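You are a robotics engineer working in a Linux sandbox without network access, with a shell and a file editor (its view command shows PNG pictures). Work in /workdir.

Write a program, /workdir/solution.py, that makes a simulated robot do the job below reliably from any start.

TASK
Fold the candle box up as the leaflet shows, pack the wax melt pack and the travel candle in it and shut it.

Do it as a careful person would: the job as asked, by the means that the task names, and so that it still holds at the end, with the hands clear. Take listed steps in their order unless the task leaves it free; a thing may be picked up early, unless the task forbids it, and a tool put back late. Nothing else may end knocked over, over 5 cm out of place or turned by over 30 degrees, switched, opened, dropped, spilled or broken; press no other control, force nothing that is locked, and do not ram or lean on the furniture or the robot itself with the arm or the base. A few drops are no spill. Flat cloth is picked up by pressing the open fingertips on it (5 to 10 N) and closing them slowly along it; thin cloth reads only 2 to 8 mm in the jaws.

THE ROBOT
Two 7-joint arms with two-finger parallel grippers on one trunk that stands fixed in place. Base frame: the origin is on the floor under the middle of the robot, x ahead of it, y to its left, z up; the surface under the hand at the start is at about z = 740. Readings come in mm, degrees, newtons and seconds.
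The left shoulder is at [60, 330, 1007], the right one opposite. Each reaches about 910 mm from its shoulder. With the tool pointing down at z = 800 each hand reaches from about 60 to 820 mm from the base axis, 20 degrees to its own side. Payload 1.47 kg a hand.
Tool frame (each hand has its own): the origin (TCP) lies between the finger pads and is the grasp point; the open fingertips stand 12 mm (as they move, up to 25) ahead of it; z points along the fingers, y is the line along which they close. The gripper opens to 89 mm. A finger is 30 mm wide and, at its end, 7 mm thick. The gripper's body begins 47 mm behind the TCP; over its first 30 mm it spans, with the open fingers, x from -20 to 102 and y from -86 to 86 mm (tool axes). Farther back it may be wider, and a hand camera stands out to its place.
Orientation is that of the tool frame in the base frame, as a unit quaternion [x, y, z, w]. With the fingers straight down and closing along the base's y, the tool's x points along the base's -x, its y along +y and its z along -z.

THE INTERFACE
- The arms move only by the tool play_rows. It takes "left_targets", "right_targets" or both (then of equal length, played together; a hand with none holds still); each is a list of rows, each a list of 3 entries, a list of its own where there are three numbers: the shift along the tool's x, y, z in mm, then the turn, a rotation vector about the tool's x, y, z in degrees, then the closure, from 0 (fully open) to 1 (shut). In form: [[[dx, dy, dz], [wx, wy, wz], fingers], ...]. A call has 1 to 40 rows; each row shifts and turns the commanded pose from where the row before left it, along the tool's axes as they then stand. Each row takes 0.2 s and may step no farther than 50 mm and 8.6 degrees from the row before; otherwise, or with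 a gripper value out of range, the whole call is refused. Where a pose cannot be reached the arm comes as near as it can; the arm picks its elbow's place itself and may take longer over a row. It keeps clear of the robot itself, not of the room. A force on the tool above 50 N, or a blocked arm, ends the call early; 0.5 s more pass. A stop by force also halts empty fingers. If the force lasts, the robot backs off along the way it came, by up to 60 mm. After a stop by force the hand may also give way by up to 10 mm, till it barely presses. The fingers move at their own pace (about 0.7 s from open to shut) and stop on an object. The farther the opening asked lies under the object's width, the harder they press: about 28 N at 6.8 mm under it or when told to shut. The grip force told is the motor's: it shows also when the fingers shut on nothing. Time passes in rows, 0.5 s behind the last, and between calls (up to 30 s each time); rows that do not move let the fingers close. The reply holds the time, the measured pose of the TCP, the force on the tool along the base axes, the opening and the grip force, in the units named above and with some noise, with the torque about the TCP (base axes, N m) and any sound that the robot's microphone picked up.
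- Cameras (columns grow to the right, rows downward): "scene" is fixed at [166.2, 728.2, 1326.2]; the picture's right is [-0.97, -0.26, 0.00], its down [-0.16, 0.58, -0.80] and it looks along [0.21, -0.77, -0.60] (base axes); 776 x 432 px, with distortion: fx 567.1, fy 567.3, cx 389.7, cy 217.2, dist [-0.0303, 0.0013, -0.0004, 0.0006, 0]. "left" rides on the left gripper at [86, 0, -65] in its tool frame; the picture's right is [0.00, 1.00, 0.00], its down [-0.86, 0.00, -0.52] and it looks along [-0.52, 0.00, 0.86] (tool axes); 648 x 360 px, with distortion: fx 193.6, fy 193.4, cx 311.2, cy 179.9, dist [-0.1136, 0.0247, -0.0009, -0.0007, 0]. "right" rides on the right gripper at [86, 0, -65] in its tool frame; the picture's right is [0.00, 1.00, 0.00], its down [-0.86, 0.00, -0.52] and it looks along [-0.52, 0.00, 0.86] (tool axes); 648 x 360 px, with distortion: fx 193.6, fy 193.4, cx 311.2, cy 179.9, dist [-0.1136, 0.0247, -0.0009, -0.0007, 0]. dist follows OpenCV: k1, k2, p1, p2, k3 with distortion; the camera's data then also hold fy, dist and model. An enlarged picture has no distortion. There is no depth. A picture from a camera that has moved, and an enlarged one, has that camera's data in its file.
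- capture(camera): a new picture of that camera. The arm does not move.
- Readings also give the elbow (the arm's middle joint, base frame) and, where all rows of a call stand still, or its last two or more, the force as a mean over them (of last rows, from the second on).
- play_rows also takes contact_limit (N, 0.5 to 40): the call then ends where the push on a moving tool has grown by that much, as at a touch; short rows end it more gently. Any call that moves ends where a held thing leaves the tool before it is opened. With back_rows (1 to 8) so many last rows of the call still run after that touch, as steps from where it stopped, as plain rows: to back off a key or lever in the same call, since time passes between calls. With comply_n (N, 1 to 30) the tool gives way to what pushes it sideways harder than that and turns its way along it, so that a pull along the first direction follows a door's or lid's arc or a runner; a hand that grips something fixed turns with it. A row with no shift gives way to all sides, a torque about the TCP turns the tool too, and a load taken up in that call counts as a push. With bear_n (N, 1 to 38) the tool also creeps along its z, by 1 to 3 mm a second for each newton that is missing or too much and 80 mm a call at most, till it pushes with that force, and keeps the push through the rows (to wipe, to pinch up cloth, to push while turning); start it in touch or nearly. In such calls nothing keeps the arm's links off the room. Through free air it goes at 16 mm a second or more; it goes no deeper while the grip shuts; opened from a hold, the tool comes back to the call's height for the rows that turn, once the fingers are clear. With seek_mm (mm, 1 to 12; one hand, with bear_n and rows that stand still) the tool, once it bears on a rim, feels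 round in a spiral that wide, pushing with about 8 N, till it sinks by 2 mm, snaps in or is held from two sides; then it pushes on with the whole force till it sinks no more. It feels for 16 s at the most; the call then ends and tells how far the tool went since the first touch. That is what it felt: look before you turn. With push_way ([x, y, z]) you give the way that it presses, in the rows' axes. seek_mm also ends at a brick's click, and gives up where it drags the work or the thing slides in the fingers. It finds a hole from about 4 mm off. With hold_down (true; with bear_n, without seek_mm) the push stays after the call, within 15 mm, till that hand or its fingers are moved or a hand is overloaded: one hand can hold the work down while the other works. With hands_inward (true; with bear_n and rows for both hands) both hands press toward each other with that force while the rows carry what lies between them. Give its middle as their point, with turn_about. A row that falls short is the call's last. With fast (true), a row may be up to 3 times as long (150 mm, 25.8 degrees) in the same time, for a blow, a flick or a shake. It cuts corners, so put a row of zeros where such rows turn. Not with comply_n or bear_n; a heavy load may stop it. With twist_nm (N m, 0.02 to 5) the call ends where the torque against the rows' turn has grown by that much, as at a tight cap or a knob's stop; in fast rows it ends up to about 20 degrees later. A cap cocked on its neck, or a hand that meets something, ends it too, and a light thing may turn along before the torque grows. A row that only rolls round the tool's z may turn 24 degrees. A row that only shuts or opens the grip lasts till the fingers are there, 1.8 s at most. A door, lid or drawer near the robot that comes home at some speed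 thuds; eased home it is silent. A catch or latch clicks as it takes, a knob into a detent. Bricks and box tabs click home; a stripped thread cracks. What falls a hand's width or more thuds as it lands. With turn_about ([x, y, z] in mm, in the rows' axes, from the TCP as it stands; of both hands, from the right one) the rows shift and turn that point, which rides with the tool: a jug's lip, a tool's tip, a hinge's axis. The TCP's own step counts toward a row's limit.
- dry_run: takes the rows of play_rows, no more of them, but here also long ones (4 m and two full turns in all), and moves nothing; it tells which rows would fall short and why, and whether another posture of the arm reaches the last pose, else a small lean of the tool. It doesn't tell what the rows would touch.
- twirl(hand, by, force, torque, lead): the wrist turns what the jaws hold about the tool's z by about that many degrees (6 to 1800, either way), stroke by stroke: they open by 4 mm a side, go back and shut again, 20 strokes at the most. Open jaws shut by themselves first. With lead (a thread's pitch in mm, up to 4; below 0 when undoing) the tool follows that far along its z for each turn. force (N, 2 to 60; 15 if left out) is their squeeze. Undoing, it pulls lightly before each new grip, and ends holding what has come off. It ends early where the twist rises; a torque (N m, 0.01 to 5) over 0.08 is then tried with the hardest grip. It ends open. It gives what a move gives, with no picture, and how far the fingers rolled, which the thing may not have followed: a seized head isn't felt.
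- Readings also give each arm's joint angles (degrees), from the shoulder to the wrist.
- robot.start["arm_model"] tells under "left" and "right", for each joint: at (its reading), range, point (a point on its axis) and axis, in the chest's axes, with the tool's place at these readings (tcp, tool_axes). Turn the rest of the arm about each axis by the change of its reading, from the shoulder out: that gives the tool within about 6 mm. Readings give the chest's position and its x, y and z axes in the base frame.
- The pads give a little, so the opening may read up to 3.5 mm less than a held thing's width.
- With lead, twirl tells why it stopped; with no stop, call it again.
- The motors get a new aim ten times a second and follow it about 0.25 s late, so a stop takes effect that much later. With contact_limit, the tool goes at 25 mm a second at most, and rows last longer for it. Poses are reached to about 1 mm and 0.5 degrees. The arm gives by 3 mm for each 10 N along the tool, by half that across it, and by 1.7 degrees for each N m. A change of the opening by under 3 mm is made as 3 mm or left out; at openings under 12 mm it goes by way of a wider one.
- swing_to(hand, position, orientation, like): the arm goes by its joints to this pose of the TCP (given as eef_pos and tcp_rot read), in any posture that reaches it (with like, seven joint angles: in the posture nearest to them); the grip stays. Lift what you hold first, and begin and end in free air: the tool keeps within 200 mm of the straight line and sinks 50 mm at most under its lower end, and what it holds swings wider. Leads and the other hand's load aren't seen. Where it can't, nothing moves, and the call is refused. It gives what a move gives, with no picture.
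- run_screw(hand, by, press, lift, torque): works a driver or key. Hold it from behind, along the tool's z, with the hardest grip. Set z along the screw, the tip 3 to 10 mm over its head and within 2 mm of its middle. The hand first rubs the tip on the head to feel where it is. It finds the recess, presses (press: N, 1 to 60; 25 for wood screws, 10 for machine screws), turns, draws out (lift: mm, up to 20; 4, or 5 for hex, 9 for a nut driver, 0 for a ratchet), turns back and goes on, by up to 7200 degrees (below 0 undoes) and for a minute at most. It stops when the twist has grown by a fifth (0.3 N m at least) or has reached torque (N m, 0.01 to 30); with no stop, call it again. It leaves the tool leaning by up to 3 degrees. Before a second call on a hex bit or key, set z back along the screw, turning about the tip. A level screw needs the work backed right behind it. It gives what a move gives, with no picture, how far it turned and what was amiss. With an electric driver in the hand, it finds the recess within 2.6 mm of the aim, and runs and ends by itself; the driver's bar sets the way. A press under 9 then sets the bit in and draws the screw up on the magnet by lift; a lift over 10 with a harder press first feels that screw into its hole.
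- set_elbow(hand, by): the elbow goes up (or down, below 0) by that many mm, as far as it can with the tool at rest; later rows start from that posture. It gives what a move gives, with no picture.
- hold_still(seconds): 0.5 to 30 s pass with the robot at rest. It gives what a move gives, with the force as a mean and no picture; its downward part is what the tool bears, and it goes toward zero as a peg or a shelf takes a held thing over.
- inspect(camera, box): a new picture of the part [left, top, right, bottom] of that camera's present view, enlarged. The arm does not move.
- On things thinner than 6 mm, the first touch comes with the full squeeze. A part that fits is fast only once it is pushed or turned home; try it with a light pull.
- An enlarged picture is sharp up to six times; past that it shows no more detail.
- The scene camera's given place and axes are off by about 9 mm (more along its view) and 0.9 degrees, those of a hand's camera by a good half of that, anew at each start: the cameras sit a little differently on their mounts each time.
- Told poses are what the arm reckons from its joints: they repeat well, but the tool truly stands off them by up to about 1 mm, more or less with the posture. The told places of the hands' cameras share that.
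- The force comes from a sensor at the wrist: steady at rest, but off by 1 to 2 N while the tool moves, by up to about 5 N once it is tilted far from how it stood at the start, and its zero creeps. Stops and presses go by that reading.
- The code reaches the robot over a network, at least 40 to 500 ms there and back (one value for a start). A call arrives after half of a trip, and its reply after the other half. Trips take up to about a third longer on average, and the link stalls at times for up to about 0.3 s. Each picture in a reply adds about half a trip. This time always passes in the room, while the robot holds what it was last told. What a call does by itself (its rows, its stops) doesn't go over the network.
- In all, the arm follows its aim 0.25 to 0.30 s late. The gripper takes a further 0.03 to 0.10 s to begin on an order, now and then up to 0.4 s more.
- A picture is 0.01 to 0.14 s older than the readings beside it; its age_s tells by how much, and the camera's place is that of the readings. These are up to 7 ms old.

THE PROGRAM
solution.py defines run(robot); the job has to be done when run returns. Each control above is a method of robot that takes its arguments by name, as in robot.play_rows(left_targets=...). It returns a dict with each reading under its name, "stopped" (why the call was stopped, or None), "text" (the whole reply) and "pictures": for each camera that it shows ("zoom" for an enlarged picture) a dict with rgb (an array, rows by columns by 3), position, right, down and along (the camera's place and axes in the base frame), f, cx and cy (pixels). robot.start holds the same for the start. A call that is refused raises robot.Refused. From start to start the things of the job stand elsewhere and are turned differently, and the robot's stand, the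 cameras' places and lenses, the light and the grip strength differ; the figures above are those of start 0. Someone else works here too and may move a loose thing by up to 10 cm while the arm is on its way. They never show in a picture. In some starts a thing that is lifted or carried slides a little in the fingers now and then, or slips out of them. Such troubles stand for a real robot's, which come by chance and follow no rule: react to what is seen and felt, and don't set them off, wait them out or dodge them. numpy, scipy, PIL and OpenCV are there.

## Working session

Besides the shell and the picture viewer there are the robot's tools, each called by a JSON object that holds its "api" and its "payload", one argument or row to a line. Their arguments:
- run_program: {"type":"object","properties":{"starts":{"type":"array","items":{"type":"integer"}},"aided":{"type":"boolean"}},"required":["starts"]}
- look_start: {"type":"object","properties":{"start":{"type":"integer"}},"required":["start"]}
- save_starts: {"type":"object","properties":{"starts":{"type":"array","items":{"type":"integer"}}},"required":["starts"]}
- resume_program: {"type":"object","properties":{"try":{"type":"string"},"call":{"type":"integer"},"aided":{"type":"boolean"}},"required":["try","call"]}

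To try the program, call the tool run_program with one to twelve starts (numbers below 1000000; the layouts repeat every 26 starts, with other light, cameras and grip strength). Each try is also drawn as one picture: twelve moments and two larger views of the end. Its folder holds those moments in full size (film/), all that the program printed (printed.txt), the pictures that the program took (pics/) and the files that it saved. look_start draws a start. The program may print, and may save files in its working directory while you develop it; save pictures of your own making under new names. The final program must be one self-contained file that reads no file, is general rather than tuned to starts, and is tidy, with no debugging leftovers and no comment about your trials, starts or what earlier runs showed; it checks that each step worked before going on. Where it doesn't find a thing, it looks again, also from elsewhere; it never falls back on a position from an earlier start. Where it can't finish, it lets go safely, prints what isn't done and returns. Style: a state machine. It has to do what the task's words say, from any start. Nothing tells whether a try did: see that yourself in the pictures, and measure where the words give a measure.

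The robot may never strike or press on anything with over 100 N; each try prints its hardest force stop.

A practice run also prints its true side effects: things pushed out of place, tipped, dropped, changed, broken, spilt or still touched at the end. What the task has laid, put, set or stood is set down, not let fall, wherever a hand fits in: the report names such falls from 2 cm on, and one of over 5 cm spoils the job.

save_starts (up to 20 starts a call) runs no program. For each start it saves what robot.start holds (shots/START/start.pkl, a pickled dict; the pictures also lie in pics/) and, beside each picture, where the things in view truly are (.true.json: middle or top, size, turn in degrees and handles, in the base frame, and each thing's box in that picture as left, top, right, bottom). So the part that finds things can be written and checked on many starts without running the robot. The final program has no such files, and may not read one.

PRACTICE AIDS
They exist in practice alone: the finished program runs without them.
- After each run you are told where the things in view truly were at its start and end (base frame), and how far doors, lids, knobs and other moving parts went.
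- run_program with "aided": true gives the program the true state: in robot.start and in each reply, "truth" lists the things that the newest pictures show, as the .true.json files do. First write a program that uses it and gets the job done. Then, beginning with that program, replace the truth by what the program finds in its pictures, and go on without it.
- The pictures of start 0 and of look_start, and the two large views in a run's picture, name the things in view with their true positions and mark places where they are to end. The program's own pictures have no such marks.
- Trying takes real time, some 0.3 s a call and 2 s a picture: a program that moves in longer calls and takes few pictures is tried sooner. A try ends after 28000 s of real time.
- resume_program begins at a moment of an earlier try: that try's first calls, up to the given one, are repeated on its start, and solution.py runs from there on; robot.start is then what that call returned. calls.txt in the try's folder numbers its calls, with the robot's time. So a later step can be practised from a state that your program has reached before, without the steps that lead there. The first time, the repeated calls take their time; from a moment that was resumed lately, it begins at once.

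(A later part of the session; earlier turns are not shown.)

```bash
cd /workdir; ls; wc -l src/*.py
```

```text
__pycache__
dev
pics
runs
shots
solution.py
src
start0
  143 src/dev_tail.py
   81 src/fake.py
  453 src/p1_base.py
  405 src/p2_vision.py
  803 src/p3_job.py
 1885 total
```

```bash
cd /workdir; cat src/p3_job.py
```

```text
# ---------------------------------------------------------------------------- the workbench

class Bench(Body):
    """The hands at the box: keeps track of it and turns box-frame places into waypoints."""

    def __init__(self, robot):
        super().__init__(robot)
        self.cameras = {}
        self.box = dict.fromkeys([*HINGES, "rise", "pitch"], 0.0)
        self.front, self.rear = self.hands
        self.items = {}
        self.edge = self.middle = self.region = self.snag = None

    def to_base(self, point):
        return vec(self.box["x"], self.box["y"], TABLE) + box_axes(self.box) @ point

    def to_box(self, point):
        return box_axes(self.box).T @ (point - self.to_base((0, 0, 0)))

    def along(self, *direction):
        return box_axes(self.box) @ direction

    def way(self, point, axes, width, offset=None):
        """The waypoint that has a point of the tool (else its tip's middle) at a point of the box."""
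        offset = (0, 0, tip_depth(width)) if offset is None else offset
        return Way(self.to_base(point - axes @ offset),
                   box_axes(self.box) @ axes * (1, self.box["mirror"], 1), closure(width))

    def pad_way(self, point, axes, width, side, x=0.0):
        """Likewise for the tip of the pad that lies toward one side."""
        return self.way(point, axes, width, (x, np.sign(axes[:, 1] @ side) * width / 2, tip_depth(width)))

    def pivoted(self, way, point, axis, angle):
        """A waypoint turned about a line of the box frame."""
        axes, centre = box_axes(self.box), self.to_base(point)
        spin = axes @ turn(axis, angle) @ axes.T
        return Way(centre + spin @ (way.position - centre), spin @ way.axes, way.closure)

    def tip(self, hand, x=0.0):
        return self.to_box(hand.position + hand.axes @ (x, 0, tip_depth(hand.width)))

    def push(self, hand):
        """The force that the hand exerts, in the box frame."""
        return -box_axes(self.box).T @ hand.force

    def view(self, hand, picture):
        if hand not in self.cameras:
            self.cameras[hand] = Camera(picture)
        return View(self.cameras[hand], picture, self.left.solids() + self.right.solids())

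    def look(self, *hands):
        return [self.view(hand, self.call("capture", camera=hand.name)["pictures"][hand.name])
                for hand in hands or self.hands]

    def step_back(self):
        """Lifts the hands that are in free air, for another view."""
        for hand in self.hands:
            if hand.position[2] > TABLE + 85:
                with suppress(Failed):
                    self.move(hand, hand.shifted(50 * UP))

    def locate(self, *forms, **loose):
        """Measures the box's place and the hinges named, which may be off by the degrees given.

        Of the forms given, it takes the one that matches best.
        """
        guesses = [{**self.box, **form} for form in forms] or [self.box]
        folded = [key for key in HINGES if any(guess[key] > 3 for guess in guesses)]
        spread = {"x": 12, "y": 12, "yaw": 6, "pitch": 0.3, "rise": 0.5, **dict.fromkeys(folded, 2.5), **loose}
        steps = {"x": 32, "y": 32, "yaw": 12, **{key: off for key, off in loose.items() if off > 5}}
        for _ in range(3):
            views = self.look()
            fit, guess = max(((fit_box(views, start, spread), guess) for guess in guesses
                              for start in (guess, match_box(views, guess, steps))),
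                             key=lambda pair: pair[0].agreement.sum(axis=0) @ (3, -1))
            self.last = fit
            matched, telling = fit.agreement.sum(axis=0)
            if matched > 0.6 * telling and max(fit.doubt[key] for key in ("x", "y", "yaw")) < 1:
                self.box = {**guess, **{key: fit.box[key] for key in ("x", "y", "yaw", *loose)}}
                return views
            self.step_back()
        raise Failed("the box was not to be made out")

    def end_of(self, hand):
        """The sign of Y on the side from which a hand comes."""
        return -1 if hand is self.front else 1

    def side_hands(self, y):
        """The hands for the near and the far side of a box at this y; the far one has less far to reach."""
        return self.hands[::-1] if y > 0 else self.hands

    def clear_stretch(self):
        """A y at which a finger has room beside the far edge."""
        things = [self.to_box(corner)[:2] for item, place in self.items.values()
                  for corner in placed(item.shape, place)]

        def room(y):
            return min([40] + [np.linalg.norm(thing - (-122, y)) for thing in things]) - abs(y - 5) / 20
        return max(range(-40, 46, 5), key=room)

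    def work_place(self, best, nearest_edge, half_width):
        """Where to work on the box: between the cloths, at the best x that edge and items allow."""
        mirror = self.box["mirror"]
        nearest_item = min((placed(item.shape, place)[:, 0].min() for item, place in self.items.values()),
                           default=self.edge + 250)
        return {"x": max(self.edge + nearest_edge, min(best, nearest_item - half_width - 10)),
                "y": self.middle + 45 * mirror, "yaw": 90.0 + 90 * mirror}

    def hold(self, hand, point, axes, force, height=2 * HALF):
        """Keeps a point pressed down with the shut fingers, and looks whether it is the right one."""
        self.move(hand, *(self.way((*point, height + z), axes, 0) for z in (55, 20, 9, 4)))
        self.bear(hand, force, -UP, stay=True)
        self.require(self.push(hand)[2] < -force / 2, "the holding hand found nothing to press on")
        self.locate()
        self.require(np.linalg.norm(self.tip(hand)[:2] - point) < 12, "the box has moved")

    def stand_on(self, hand, force, sideways):
        """Keeps a hand pressed down, its arm eased till it pushes sideways only as much as given."""
        self.bear(hand, force, -UP, stay=True)
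        for _ in range(4):
            excess = self.push(hand)[:2] - sideways
            if np.linalg.norm(excess) < 1.5:
                break
            self.bear(hand, force, -UP, 1.0, stay=True, shift=self.along(*-excess / 1.2, 0))

    def pinch(self, hand, way, thickness=2 * HALF):
        """Shuts the fingers and makes sure of what is between them."""
        self.move(hand, way._replace(closure=1.0))
        self.check_pinch(hand, thickness)

    def check_pinch(self, hand, thickness=2 * HALF):
        self.require(thickness - 1.5 < hand.width < thickness + 2,
                     f"the {hand.name} hand's fingers are {hand.width:.1f} mm apart, not {thickness:.1f}")

    def feel(self, hand, way_at, depth, direction, force, stiffness):
        """Goes deeper or back along a line till the hand pushes with about this force."""
        idle = self.push(hand) @ direction
        for _ in range(6):
            self.move(hand, *[way_at(depth)] * 2, step=4)
            missing = force - (self.push(hand) @ direction - idle)
            if abs(missing) < 1.2:
                return depth
            depth += np.clip(missing / stiffness, -4, 4)
        raise Failed("the finger did not find its touch")

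    def let_go(self):
        """Sets down what is held, opens the fingers and takes both hands away, upward."""
        for hand in self.hands:
            hand.aim_where_it_is()
            try:
                if hand.width > 40 and closure(hand.width) < hand.aim.closure - 0.02:
                    self.move(hand, hand.shifted(-70 * UP), contact_limit=3, step=4)
                if hand.position[2] < TABLE + 200:
                    width = min(hand.width + 12, OPEN) if hand.width > 1 else 0
                    self.move(hand, *[hand.shifted(width=width)] * 3)
                    self.move(hand, hand.shifted(-45 * hand.axes[:, 2]), step=12)
                self.rise(180, hand)
            except Failed as trouble:
                print(f"The {hand.name} hand could not draw back fully: {trouble}.")


def lid_frame(back, lid=0.0):
    """The lid's hinge, the direction along the lid and its inner face's normal."""
    angle = back + lid
    return (vec(0, FLOOR_Y + WALL * cosd(back), HALF + WALL * sind(back)),
            vec(0, cosd(angle), sind(angle)), vec(0, -sind(angle), cosd(angle)))


def lid_point(back, lid, x, along, inward):
    hinge, direction, normal = lid_frame(back, lid)
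    return hinge + x * X + along * direction + inward * normal


# ---------------------------------------------------------------------------- the job

class Job(Bench):
    """The states: each is a method that returns the name of the next one."""

    TRIES = 4
    AFTER_TROUBLE = {"fold_front_wall": "check_front_wall", "tuck_wings": "check_lid",
                     "tuck_flap": "check_lid", "press_lid": "check_lid"}

    def run(self, state="survey"):
        tries = Counter()
        while state != "done":
            tries[state] += 1
            if tries[state] > self.TRIES * (3 if state.startswith("check") else 1):
                print(f"Not done: {state.replace('_', ' ')} and the steps after it.")
                return
            try:
                if state != "survey":
                    Rehearsal(self).plan(state)
                state = getattr(self, state)()
            except Failed as trouble:
                print(f"{state}: {trouble}.")
                self.let_go()
                state = self.AFTER_TROUBLE.get(state, state)
        print("The box is folded, packed and shut.")

    # -- finding things

    def survey(self):
        """Finds the blank and the items, and from the blank's views how the cameras sit."""
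        pictures = self.readings.get("pictures") or {}
        at_start = all(hand.name in pictures for hand in self.hands)
        sights = [[self.view(hand, pictures[hand.name]) for hand in self.hands] if at_start else self.look()]
        for swivel in (175, 270, 175, 90, 175, 270):
            match, x, y, _ = find_blank(sights[-1])
            self.spread_hands(*((x, y) if match > 0.4 else (440, 60)), swivel)
            sights = sights[-2:] + [self.look()]
            if len(sights) == 3 and swivel == 270 and self.calibrate(sum(sights, [])):
                break
        else:
            raise Failed("the blank was not found")
        views = sum(sights, [])
        mirror = self.box["mirror"] = 1 if cosd(self.box["yaw"]) < 0 else -1
        self.front, self.rear = self.hands[::mirror]
        self.edge, right, left = work_area(views, self.box)
        self.middle, self.snag = (left + right) / 2, find_snag(views, self.box)
        self.right.chain.elbow_room = 510 - self.middle
        x, y = PLAN[..., 0], PLAN[..., 1]
        self.region = (x > self.edge) & (x < self.edge + 400) & (y > right - 80) & (y < left + 100)
        for item in (WAX, CANDLE):
            place = find_item(item, views, self.region)
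            if place:
                self.items[item.name] = item, place
        return "crease_near_side"

    def spread_hands(self, x, y, swivel):
        """Poses both hands over a spot, their cameras turned so far from the robot by way of inboard."""
        ahead, apart, height = {90: (0, 190, 260), 175: (45, 165, 220), 270: (0, 120, 160)}[swivel]
        self.approach({hand: Way(vec(max(x, 420) + ahead, min(y, 90) + side * apart, TABLE + height),
                                 tool(180 + side * swivel), 0.0)
                       for hand, side in zip(self.hands, (1, -1))})

    def calibrate(self, views):
        """Fits the blank and both cameras' mounts to views of it; tells whether they all agree."""
        cameras = list(self.cameras.values())
        for camera in cameras:
            camera.error[:] = 0
        match, x, y, yaw = find_blank(views)
        guess = {**self.box, "x": x, "y": y, "yaw": yaw, "mirror": 1}
        fit = fit_box(views, guess, {"x": 20, "y": 20, "yaw": 6}, cameras, (14, 12, 9, 6, 4, 3, 3))
        self.box = fit.box
        return match > 0.3 and len(fit.agreement) > 4 and all(a > 0.6 * b for a, b in fit.agreement)

    # -- leaflet, step 2: the sides

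    def crease_near_side(self):
        """Holds the near side flat and lifts the rest, so that the side then stands off the table."""
        holder, hand = self.side_hands(self.box["y"])
        y, camera = self.clear_stretch(), 90 * self.end_of(hand)
        holding, axes = tool(camera, 12, -camera / 2), tool(camera, 4, 180)
        self.approach({holder: self.way((88, y, 110), holding, 0), hand: self.way((-85, y, 110), axes, 70)})
        self.locate(near=8)
        self.hold(holder, (88, y), holding, 25)
        self.box.update(rise=max(self.box["near"], 0), near=0.0)
        for _ in range(3):
            self.lift_far_edge(hand, axes, y)
            self.box["rise"] = 12.0
            self.locate(rise=8)
            if self.box["rise"] > 7:
                self.rise(100, holder)
                self.box.update(near=self.box["rise"], rise=0.0)
                return "fold_near_side"
        self.box.update(near=self.box["rise"], rise=0.0)
        raise Failed("the blank's far edge slid off the finger")

    def lift_far_edge(self, hand, axes, y):
        """Presses a pad against the far edge and takes it along, upward, by friction."""
        length = 2 * FLOOR_X + SIDE

        def at(radius, height, angle=0.0):
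            point = (FLOOR_X - radius * cosd(angle), y, height + radius * sind(angle))
            return self.pad_way(point, axes, 70, -X)
        low = max(self.box["rise"] - 1.0, 0) if self.box["rise"] > 2 else 0
        self.move(hand, *(at(length + 8, z, low) for z in (45, 15, 6, 6)))
        height = 0 if low else -self.feel(hand, lambda depth: at(length + 8, -depth), -1, -UP, 2.5, 3.3)
        radius = length - self.feel(hand, lambda depth: at(length - depth, height, low), 4, X, 7.5, 1.3)
        self.move(hand, *(at(radius, height, angle) for angle in np.linspace(low, 36, 12)))
        self.wait(1.5)
        self.move(hand, *(at(radius, height, angle) for angle in (32, 28, 24, 20)),
                  at(length + 18, height, 20), self.way((-90, y, 135), axes, 70))

    def fold_near_side(self):
        self.fold_side("near", 1, *self.side_hands(self.box["y"]), 0)
        return "crease_far_side" if self.snag is None else "free_blank"

    def near_wall(self, end, height, width):
        """A hand astride the near wall, its camera toward one end."""
        lean = 90 - self.box["near"] - 2
        point = vec(FLOOR_X, -10 * end, HALF) + height * vec(sind(lean), 0, cosd(lean))
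        return self.way(point, tool(90 * end, lean, 0), width)

    def free_blank(self):
        """Holds down the cloth in which the blank's end lies, and draws the blank out by its near wall."""
        holder, hand = self.hands if self.snag[1] > self.box["y"] else self.hands[::-1]
        wall = partial(self.near_wall, self.end_of(holder))

        def over_cloth(height, closure=1.0):
            return Way(self.snag + (tip_depth(0) + height) * UP, tool(0), closure)
        self.approach({hand: wall(100, 30), holder: over_cloth(120)})
< truncated lines 305-514 >
...0):
            return tipped(self.way((20, FRONT_MIDDLE, 16 + lift), tool(180), width), tilt)

        def wing(side, width, tilt, back, fold=0, away=0, lead=0):
            hinge, along, normal = lid_frame(back)
            across = cosd(fold) * side * X + sind(fold) * normal
            shaft = cosd(10) * along + sind(10) * across
            point = hinge + side * LID_X * X + 80 * along + 22 * across + away * shaft + lead * (normal + along / 3)
            return tipped(self.way(point, frame(-shaft, across), width), tilt)

        def flap(width, tilt, back, fold=0, away=0):
            hinge, along, normal = lid_frame(back)
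            shaft = cosd(fold) * along + sind(fold) * normal
            return tipped(self.way(hinge + LID * along + (8 + away) * shaft, frame(-shaft, -X), width), tilt)

        def together(*stations):
            moments = np.vstack([np.linspace(a, b, 7)[1:] for a, b in zip(stations, stations[1:])])
            self.play({front: [wall(0, tilt) for tilt in moments[:, 0]],
                       rear: [wing(-1, 0, tilt, back, fold, 0, lead) for tilt, back, fold, lead in moments]})

        def take(way_at):
            """Pinches a panel, coming from beyond its edge; way_at takes the opening and the distance."""
            self.move(rear, way_at(60, 10), step=20)
            self.move(rear, *[way_at(0, 0)] * 3)
            self.check_pinch(rear)
        self.approach({rear: self.way((0, 260, 240), tool(90), 60)})
        self.approach({front: wall(34, 0, 110)})
        self.locate(**{key: 12 for key in ("back", "near wing", "far wing", "flap") if self.box[key] > 3})
        self.move(front, *(wall(34, 0, lift) for lift in (60, 36, 24, 12, 0)))
        self.pinch(front, front.aim, 9.4)
        self.box.update(self.work_place(440, 130, 95))
        back, fold = self.box["back"], self.box["far wing"]
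        tilt = 45 - back / 2
        self.move(front, *divide(front.aim, wall(0), 6), *(wall(0, angle) for angle in np.linspace(0, tilt, 10)))
        self.check_pinch(front, 9.4)
        self.approach({rear: wing(-1, 60, tilt, back, fold, 90)})
        take(lambda width, away: wing(-1, width, tilt, back, fold, away))
        self.box["back"] = 46.0
        together((tilt, back, fold, 0), (25, max(back, 20), fold, 5), (5, 55, fold, 7), (5, 92, fold, 7))
        self.wait(5)
        together((5, 92, fold, 7), (20, rest, fold, 0))
        for side, name in ((-1, "far wing"), (1, "near wing")):
            fold = self.box[name]
            if side > 0:
                self.move(rear, *(wing(side, 60, 20, rest, angle, 90) for angle in np.linspace(90, fold, 3)))
                self.approach({rear: rear.aim})
                take(lambda width, away: wing(1, width, 20, rest, fold, away))
            self.box[name] = 51.0
            self.move(rear, *(wing(side, 0, 20, rest, angle) for angle in np.linspace(fold, 96, 15)[1:]))
            self.check_pinch(rear)
            self.move(rear, *(wing(side, 0, 20, rest, angle) for angle in np.linspace(96, 51, 8)[1:]),
                      *[wing(side, 30, 20, rest, 51)] * 3, wing(side, 30, 20, rest, 51, 90),
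                      wing(side, 60, 20, rest, 90, 90))
        fold = self.box["flap"]
        self.move(rear, flap(60, 20, rest, fold, 55))
        take(lambda width, away: flap(width, 20, rest, fold, away))
        tilts = np.linspace(20, 0, 6)[1:]
        self.play({front: [wall(0, tilt) for tilt in tilts],
                   rear: [flap(0, tilt, rest, max(fold, 20 - tilt)) for tilt in tilts]})
        self.move(front, *[wall(34)] * 3, wall(34, 0, 60), self.way((20, -220, 150), tool(180), 34))
        self.box["flap"] = 54.0
        self.move(rear, *(flap(0, 0, *pair) for pair in np.linspace((rest, max(fold, 20)), (22, 100), 14)))
        self.wait(2)
        self.check_pinch(rear)
        self.move(rear, *(flap(0, 0, *pair) for pair in np.linspace((22, 100), (rest, 54), 9)),
                  *[flap(40, 0, rest, 54)] * 3, flap(40, 0, rest, 54, 70))
        self.rise(260, rear)
        self.locate(back=10, lid=8, flap=8)
        self.require(self.box["back"] > 30 and self.box["flap"] > 35, "the lid's folds did not take")
        return "pack_wax"

    # -- packing

    def pack_wax(self):
        self.pack(WAX)
        return "pack_candle"

    def pack_candle(self):
        self.pack(CANDLE)
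        return "make_room" if self.box["x"] < 425 else "tuck_wings"

    def seek(self, item, views):
        place = find_item(item, views, self.region)
        for _ in range(2):
            if not place:
                self.step_back()
                place = find_item(item, self.look(), self.region)
        if not place:
            raise Failed(f"the {item.name} was not found")
        self.items[item.name] = item, place
        return place

    def pack(self, item):
        """Carries an item, low over the table and round the raised lid, to its slot."""
        place = self.items[item.name][1] if item.name in self.items else self.seek(item, self.look())
        hand, other = self.hands if place["y"] > self.box["y"] else self.hands[::-1]
        firm, slack, wide, low, carry = item.width - 4, item.width + 6, 80, 8, 56
        slot = item.route[-1]

        def at(spot, height, camera, width):
            return self.way((*spot, height), tool(camera), width, (0, 0, tip_depth(item.width)))

        def grasp_of(place):
            spot = self.to_box(vec(place["x"], place["y"], TABLE))[:2]
            across = self.box["mirror"] * (place["yaw"] - self.box["yaw"]) + 90
            camera = item.camera + (across - item.camera + 90) % 180 - 90 if item is WAX else item.camera
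            return spot, camera

        def check_hold(trouble):
            self.require(abs(hand.width - item.width) < 2.5, f"the {item.name} {trouble}")
        spot, camera = grasp_of(place)
        aside = (0, -220, 200) if other is self.front else (0, 270, 230)
        self.approach({other: other.aim._replace(position=self.to_base(aside))})
        self.approach({hand: at(spot, 185, camera, wide)})
        self.locate()
        for height in (90, 90, 45):
            self.move(hand, at(spot, height, camera, wide))
            before, (spot, camera) = spot, grasp_of(self.seek(item, self.look(hand)))
        self.require(np.linalg.norm(spot - before) < 12, f"the {item.name} has moved")
        self.move(hand, at(spot, 42, camera, wide))
        self.move(hand, at(spot, low, camera, wide), contact_limit=8, step=5)
        self.require(self.tip(hand)[2] < 20, f"a finger landed on the {item.name}")
        self.move(hand, *[at(spot, low, camera, firm)] * 4)
        self.move(hand, at(spot, carry, camera, firm), step=13)
        check_hold("is not in the fingers")
        self.move(hand, at((min(spot[0], -170), spot[1]), carry, camera, firm),
                  *(at(point, carry, item.camera, firm) for point in item.route))
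        check_hold("slipped out")
        self.move(hand, at(slot, low - 2, item.camera, firm), contact_limit=3, step=4)
        self.require(self.tip(hand)[2] < 22, f"the {item.name} did not reach the floor")
        self.move(hand, *[hand.shifted(width=slack)] * 3)
        self.move(hand, at(slot, 70, item.camera, slack), step=20)
        self.move(hand, at(slot, 120, item.camera, OPEN))
        self.check_packed(item, hand)
        self.rise(200, hand)

    def check_packed(self, item, hand):
        place = find_item(item, self.look(hand), self.region, TABLE + 2 * HALF)
        self.require(place, f"the {item.name} is not to be seen in the box")
        self.items[item.name] = item, place
        reach = np.abs([self.to_box(corner) for corner in placed(item.shape, place)]).max(axis=0)
        self.require(reach[0] < FLOOR_X and reach[1] < FLOOR_Y, f"the {item.name} is not in the box")

    # -- leaflet, step 8: shutting

    def make_room(self):
        """Slides the box away from the robot, where the wrists can lean round it."""
        front = self.front

        def wall(width, height):
            return self.way((34, FRONT_MIDDLE, height), tool(180), width)
        self.approach({self.rear: self.rear.aim._replace(position=self.to_base((0, 270, 230)))})
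        self.approach({front: wall(28, 125)})
        self.locate()
        self.move(front, *(wall(28, height) for height in (76, 52, 40, 28, 20)))
        self.pinch(front, front.aim, 9.4)
        self.box.update(x=450.0, yaw=90.0 + 90 * self.box["mirror"])
        self.move(front, wall(0, 20), step=10)
        self.move(front, *[wall(28, 20)] * 3, wall(28, 110))
        return "tuck_wings"

    def on_lid(self, back, lid, squeeze, lean, gap=-1.0):
        """The rear hand with one finger on the lid's back and the other beside the far wing."""
        point = lid_point(back, lid, 15 + squeeze, 86, -HALF - gap)
        return self.pad_way(point, turn(X, -lean) @ tool(90, 15, 180), 80, X, -PAD_HALF_WIDTH)

    def tuck_wings(self):
        """Swings the lid over and holds both wings in while they enter between the sides."""
        front, rear = self.front, self.rear
        holding = turn(X, 35) @ tool(180)

        def at_wing(opening, x, inward=18, along=76):
            return self.way(lid_point(90, 90 - opening, x, along, inward), turn(X, 15) @ tool(180, 25, 0), 0,
                            (PAD_HALF_WIDTH, 0, tip_depth(0)))

        def behind(y, z):
            way = self.on_lid(self.box["back"], self.box["lid"], -19, 50, 25)
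            return way._replace(position=way.position + self.along(0, y, z))
        self.approach({rear: self.way((0, 270, 230), tool(90), 80)})
        self.approach({front: self.way((45, -58, 130), holding, 0), rear: behind(110, 90)})
        self.locate(back=8, lid=8)
        self.hold(front, (45, -57), holding, 10, 46)
        back, lid = self.box["back"], self.box["lid"]
        self.move(rear, behind(70, 20), behind(0, 0))
        self.move(rear, self.on_lid(back, lid, -19, 50, 0), step=8)
        self.move(rear, *(self.on_lid(angle, lid, -19, lean, 0) for angle, lean in np.linspace((back, 50), (92, 44), 14)),
                  *(self.on_lid(92, angle, -19, 44, 0) for angle in np.linspace(lid, 38, 7)), self.on_lid(92, 38, -19, 44))
        self.move(front, self.way((60, -80, 65), holding, 0), self.way((125, -80, 80), holding, 0))
        self.rise(90, front)
        self.move(front, at_wing(52, 105), at_wing(52, 94), at_wing(52, 83))
        self.play({rear: [self.on_lid(92, 38, squeeze, 44) for squeeze in (-12, -6, 0, 0)],
                   front: [at_wing(52, 62.5 - squeeze) for squeeze in (-12, -6, 0, 0)]}, step=3)
        openings = np.linspace(46, 26, 9)
        self.play({rear: [self.on_lid(91, 89 - opening, 0, min(44, opening + 2)) for opening in openings],
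                   front: [at_wing(opening, 62.5) for opening in openings]}, step=4)
        self.play({rear: [self.on_lid(91, 63, -15, 28)], front: [at_wing(26, 80)]}, step=4)
        self.move(front, at_wing(26, 110), at_wing(26, 110, -70, 130))
        self.move(rear, self.on_lid(91, 63, -18, 28), *[self.on_lid(91, 71, -18, 22)] * 3, step=4)
        self.wait(6)
        self.move(rear, rear.shifted(self.along(-6, 4, 12)), step=3)
        self.move(rear, rear.shifted(self.along(-10, 30, 50)))
        return "check_lid"

    def check_lid(self):
        """Looks from the front and from the side how far the box is shut, and names the step that is due."""
        self.approach({self.front: self.way((0, -130, 140), tool(-90), OPEN),
                       self.rear: self.way((-80, 110, 190), tool(135), OPEN)})
        self.locate(SPRUNG_OPEN, WINGS_IN, FLAP_OUTSIDE, FLAP_IN, back=8, lid=8)
        if self.box["near wing"] < 80:
            return "tuck_wings"
        if self.box["flap"] < 80:
            return "tuck_flap"
        return "press_lid" if self.box["back"] + self.box["lid"] < 177 else "done"

    def tuck_flap(self):
        """Pushes the box against a fingertip on the flap's face, which then takes the flap down inside."""
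        front, rear = self.front, self.rear
        edge = (-PAD_HALF_WIDTH, 0, tip_depth(0))

        def at_flap(y, z):
            return self.way((0, y, z), tool(-90, 6, 90), 0, edge)

        def at_back(y, z=36):
            return self.way((0, y, z), tool(90, 30, 90), 0, edge)
        self.approach({front: at_flap(-100, 150), rear: at_back(120, 130)})
        self.locate()
        self.play({rear: [at_back(110, 110), at_back(85)], front: [at_flap(-100, 130), at_flap(-64, 105)]})
        self.move(rear, at_back(61), step=4)
        self.move(front, at_flap(-63, 74), step=8)
        self.play({front: [at_flap(-63, z) for z in (68, 64, 60, 60)], rear: [at_back(y) for y in (57, 50, 41, 41)]},
                  step=2)
        self.bear(rear, 11, self.along(0, -1, 0), 1.6, stay=True)
        self.move(front, at_flap(-63, 42), at_flap(-63, 42), step=1.5)
        flap, back = self.tip(front, edge[0])[1], self.tip(rear, edge[0])[1]
        self.play({front: [at_flap(flap - 4, 44), at_flap(flap - 14, 48)], rear: [at_back(back + 12), at_back(back + 25)]},
                  step=4)
        self.rise(130, front, rear)
        self.box["x"], self.box["y"] = self.to_base((0, back - 65, 0))[:2]
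        return "check_lid"

    def press_lid(self):
        """Presses the lid down till it lies level with the walls."""
        def at(height):
            return self.way((0, -33, height), tool(-90), 0)
        self.approach({self.front: at(100)})
        self.move(self.front, at(65))
        self.move(self.front, at(38), step=3)
        self.wait(8)
        self.move(self.front, at(50), step=3)
        self.rise(140, self.front)
        return "check_lid"


class Rehearsal(Job):
    """Goes through a state without the robot, to learn the waypoints that follow each approach."""

    def __init__(self, job):
        vars(self).update(copy.deepcopy(vars(job), {id(job.robot): None, id(job.cameras): None}))
        self.job = job

    def plan(self, state):
        self.script = self.job.script = []
        getattr(self, state)()

    def play(self, paths, approaching=(), **options):
        for ways in zip(*paths.values()):
            for hand, way in zip(paths, ways):
                hand.aim = way
                self.readings[hand.name + "_eef_pos"] = way.position
                self.readings[hand.name + "_tcp_rot"] = Rotation.from_matrix(way.axes).as_quat()
            self.script.append(Moment({hand.name: hand.aim for hand in self.hands}, approaching))
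        return {"text": ""}

    def approach(self, hovers):
        self.play({hand: [hover] for hand, hover in hovers.items()}, [hand.name for hand in hovers])

    def feel(self, hand, way_at, depth, *_):
        return depth

    def seek(self, item, views):
        return self.items[item.name][1] if item.name in self.items else self.box

    def skip(self, *_, **__):
        return []

    wait = require = look = locate = check_packed = look_for_snag = skip


def run(robot):
    Job(robot).run()
```

```bash
cd /workdir; sed -n 295,520p src/p3_job.py
```

```text
        return self.way(point, tool(90 * end, lean, 0), width)

    def free_blank(self):
        """Holds down the cloth in which the blank's end lies, and draws the blank out by its near wall."""
        holder, hand = self.hands if self.snag[1] > self.box["y"] else self.hands[::-1]
        wall = partial(self.near_wall, self.end_of(holder))

        def over_cloth(height, closure=1.0):
            return Way(self.snag + (tip_depth(0) + height) * UP, tool(0), closure)
        self.approach({hand: wall(100, 30), holder: over_cloth(120)})
        self.locate()
        self.move(hand, *(wall(height, 30) for height in (70, 45, 30, 17)))
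        self.pinch(hand, hand.aim)
        self.move(holder, over_cloth(25), step=12)
        self.bear(holder, 10, -UP, 2.4, stay=True)
        self.box.update(self.work_place(400, 90, 112))
        self.move(hand, *divide(hand.aim, wall(17, 0), 24))
        self.check_pinch(hand)
        self.move(holder, over_cloth(70), step=10)
        self.play({hand: [wall(17, 30)] * 3 + [wall(100, 30)], holder: [over_cloth(150)] * 4})
        self.look_for_snag()
        return "crease_far_side" if self.snag is None else "free_blank"

    def look_for_snag(self):
        self.snag = find_snag(self.locate(), self.box)

    def crease_far_side(self):
        """Slides the blank by its near wall into free room, then lifts it off the held far side."""
        goal = self.work_place(400, 90, 112)
        hand, holder = self.side_hands(goal["y"])
        end = self.end_of(holder)
        holding, spot, wall = tool(90 * end, 30, 180), (-86, 25 * end), partial(self.near_wall, end)
        self.approach({hand: wall(100, 30), holder: self.way((-70, 110 * end, 130), tool(90 * end, 10, 180), 0)})
        self.locate()
        self.move(hand, *(wall(height, 30) for height in (70, 45, 30, 17)))
        self.pinch(hand, hand.aim)
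        self.box.update(goal)
        self.play({hand: divide(hand.aim, wall(17, 0), 16),
                   holder: divide(holder.aim, self.way((-85, 60 * end, 110), tool(90 * end, 25, 180), 0), 16)})
        self.check_pinch(hand)
        self.locate()
        self.hold(holder, spot, holding, 22)
        grip = hand.aim

        def lifted(*angles):
            return [self.pivoted(grip, (-FLOOR_X, 0, HALF), -Y, angle) for angle in angles]
        self.move(hand, *lifted(*range(4, 39, 2)))
        self.wait(2)
        self.check_pinch(hand)
        self.move(hand, *lifted(*range(34, 13, -4)))
        self.move(holder, self.way((-85, 40 * end, 100), holding, 0))
        self.rise(100, holder)
        self.move(hand, *lifted(10, 6, 3, 0), *[grip._replace(closure=closure(30))] * 2, wall(100, 30))
        self.box["far"] = 15.0
        return "fold_far_side"

    def fold_far_side(self):
        holder, hand = self.side_hands(self.work_place(400, 90, 112)["y"])
        self.fold_side("far", -1, hand, holder, self.clear_stretch())
        return "fold_front_ears"

    def fold_side(self, name, side, hand, holder, y):
        """Runs a slanted pad under the side's edge and folds it well past upright, as it springs back."""
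        outward, slant, width, bite = side * X, 30, 22, 11
        end = self.end_of(hand)
        camera = -90 * side * end
        axes, holding = tool(camera, slant, 90 - 90 * side), tool(camera, 15, 90 + 90 * side)
        ramp = -axes[:, 2]
        lowest = 1 + PAD_THICKNESS * sind(slant)

        def beside(height):
            return self.pad_way((side * (FLOOR_X + SIDE + 7), y, height), axes, width, outward)

        def under(angle):
            across = cosd(angle) * outward + sind(angle) * UP
            edge = (vec(side * FLOOR_X, y, HALF) + SIDE * across
                    + HALF * (sind(angle) * outward - cosd(angle) * UP))
            if angle < 90 - slant:
                return self.pad_way(edge - ramp * min(bite, (edge[2] - lowest) / cosd(slant)), axes, width, outward)
            return self.pad_way(edge - bite * across, axes, width, outward)
        spot = (-side * 32, y - end * 10)
        self.approach({hand: beside(100), holder: self.way((*spot, 100), holding, 0)})
        self.locate(**{name: 8})
        self.hold(holder, spot, holding, 30)
        self.move(hand, beside(55), beside(20), beside(10), beside(lowest))
        self.move(hand, *map(under, np.linspace(12, 133, 28)), step=5)
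        self.wait(9)
        self.move(hand, *map(under, np.linspace(133, 62, 10)))
        self.move(hand, hand.shifted(self.along(*25 * ramp)))
        self.rise(110, hand, holder)
        self.box[name] = 77.0
        self.locate(**{name: 12})
        self.require(self.box[name] > 65, f"the {name} side stands at only {self.box[name]:.0f} degrees")

    # -- leaflet, step 3: the ears

    def fold_front_ears(self):
        self.fold_ears("front", -1, self.front, self.rear)
        return "fold_back_ears"

    def fold_back_ears(self):
        self.fold_ears("back", 1, self.rear, self.front)
        return "fold_front_wall"

    def fold_ears(self, name, end, hand, holder):
        """Pinches each ear from above and turns it about its hinge."""
        holding, spot = tool(-90 * end, 10, -90 * end), (0, -end * 128)

        def ear(side, angle, width, height=20, out=0):
            across = cosd(angle) * end * Y - sind(angle) * side * X
            point = vec(side * (FLOOR_X + out), end * EAR_Y, height) + 32 * across
            return self.way(point, frame(-UP, side * across), width)
        self.approach({holder: self.way((*spot, 110), holding, 0), hand: ear(1, 0, 30, 110)})
        self.locate()
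        self.hold(holder, spot, holding, 18)
        for wall, side in (("near", 1), ("far", -1)):
            if self.box[f"{wall} {name} ear"] > 45:
                continue
            self.move(hand, *(ear(side, 0, 30, height, 6) for height in (90, 55, 40, 28, 20)))
            self.pinch(hand, ear(side, 0, 0))
            self.move(hand, *(ear(side, angle, 0) for angle in np.linspace(0, 142, 20)[1:]))
            self.wait(5)
            self.check_pinch(hand)
            self.box[f"{wall} {name} ear"] = 83.0
            self.move(hand, *(ear(side, angle, 0) for angle in np.linspace(142, 80, 9)[1:]),
                      *[ear(side, 80, 24)] * 3, ear(side, 80, 24, 90))
        self.rise(110, holder)

    # -- leaflet, steps 4 and 5: the front wall, rolled in over the ears

    def fold_front_wall(self):
        """Raises the front flap with a finger, rolls it over the ears and presses its tabs home."""
        front, rear = self.front, self.rear
        gripping, x = tool(90, 18, 90), -33

        def wall(lift, width, out=0):
            return self.way((FLOOR_X + out, 12, 9.6 + lift), gripping, width)

        def finger(x, y, z, lean, side, back=0.0):
            return self.way((x, y, z), tool(180, lean, -90), 0, (0, side, tip_depth(0) - back))

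        def heading(angle):
            return vec(-cosd(angle), sind(angle))

        def raising(angle, shift):
            point = (vec(shift - FLOOR_Y, HALF) + 87.3 * heading(angle) + HALF * heading(angle - 90)
                     - 15 * heading(max(angle, 60)))
            return finger(np.interp(angle, (45, 85), (20, x)), *point, np.interp(angle, (60, 90), (30, 15)), 13, 8.5)

        def rolling(angle, radius, *tool_point):
            point = (vec(-63, 40.3) + WALL_TOP * heading(min(angle, 140)) + radius * heading(angle)
                     + HALF * heading(angle - 90))
            return finger(x, *point, *tool_point)
        self.approach({front: finger(20, -170, 90, 30, 6.5), rear: wall(100, 30, 5)})
        self.locate()
        self.move(rear, wall(100, 30, 5), wall(45, 30, 5), wall(28, 30, 5), wall(14, 30, 4), wall(0, 30, 4))
        self.pinch(rear, wall(0, 0))
        self.box["near"] = 88.0
        self.locate()
        grip = rear.aim

        def lifted(height):
            return grip._replace(position=grip.position + height * UP)
        if self.box["front"] < 30:
            self.move(rear, lifted(58), step=15)
            self.check_pinch(rear)
            self.move(front, finger(20, -170, 30, 30, 6.5))
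            self.move(front, raising(22, -28), raising(22, -7), step=8)
            self.play({rear: [lifted(height) for height in (40, 20, 0)],
                       front: [raising(22, shift) for shift in (-6, -3, 1)]}, step=8)
        self.move(rear, lifted(-7))
        if self.box["inner"] < 40:
            self.move(front, *(raising(angle, 1) for angle in np.linspace(22, 90, 18)))
            self.move(front, *(rolling(angle, 27, np.interp(angle, (110, 170), (15, 0)), 6.5)
                               for angle in range(110, 181, 10)), step=3)
        else:
            self.move(front, finger(x, -66, 90, 0, -6.5), finger(x, -66, 60, 0, -6.5))
            self.move(front, finger(x, -66, 38, 0, -6.5), finger(x, -38, 38, 0, -6.5), step=2.5)
        self.move(front, rolling(184, 22, 0, -6.5),
                  *(rolling(angle, radius, 0, -6.5) for angle, radius in ((195, 24), (210, 27), (225, 31), (233, 35))),
                  step=2.5)
        self.move(front, *(rolling(angle, radius, 0, -13, 8.5)
                           for angle, radius in ((245, 25), (258, 25), (270, 25), (282, 26))), step=2)
        self.move(front, *[finger(x, -50, 4.5, 0, 0)] * 3, step=3)
        self.bear(front, 13, self.along(0, -1, 0))
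        self.stand_on(front, 32, (0, -4))
        self.move(rear, *[rear.shifted(width=26)] * 3, rear.shifted(75 * UP, 26))
        self.box.update(WALL_LOCKED, top=60, inner=118)
        self.box["x"], self.box["y"] = self.to_base((0, self.tip(front)[1] + 44, 0))[:2]
        pressing = tool(90, 33, 0)
        self.approach({rear: self.way((70, -40, 110), pressing, 0)})
        self.locate()
        self.move(rear, *(self.way((52, FRONT_MIDDLE, z), pressing, 0) for z in (85, 65, 52)))
        for force in (20, 32, 38):
            heard = self.bear(rear, force, -UP)["text"]
            if "click" in heard or self.tip(rear)[2] < 38:
                break
        self.move(rear, rear.shifted(50 * UP), step=12)
        self.move(front, front.shifted(self.along(0, 12, 18)), step=4)
        self.rise(130, front, rear)
        return "check_front_wall"

    def check_front_wall(self):
        """Looks whether the front wall stays up by itself."""
        self.approach({self.rear: self.way((0, 130, 170), tool(90), OPEN),
                       self.front: self.way((20, -100, 130), tool(180), OPEN)})
        self.locate(WALL_LOCKED, WALL_CURLED, WALL_RAISED, WALL_FLAT, front=5)
        return "crease_lid" if self.box["front"] > 80 else "fold_front_wall"

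    # -- leaflet, steps 6 and 7: the back wall, the wings and the flap

    def crease_lid(self):
        """Tips the box forward by its front wall, so that the other hand can pinch the lid's parts."""
        front, rear = self.front, self.rear
        foot, rest = (0, -65, 0), 50

        def tipped(way, tilt):
            return self.pivoted(way, foot, X, tilt)

        def wall(width, tilt=0, lift=0):
            return tipped(self.way((20, FRONT_MIDDLE, 16 + lift), tool(180), width), tilt)

        def wing(side, width, tilt, back, fold=0, away=0, lead=0):
            hinge, along, normal = lid_frame(back)
            across = cosd(fold) * side * X + sind(fold) * normal
            shaft = cosd(10) * along + sind(10) * across
```

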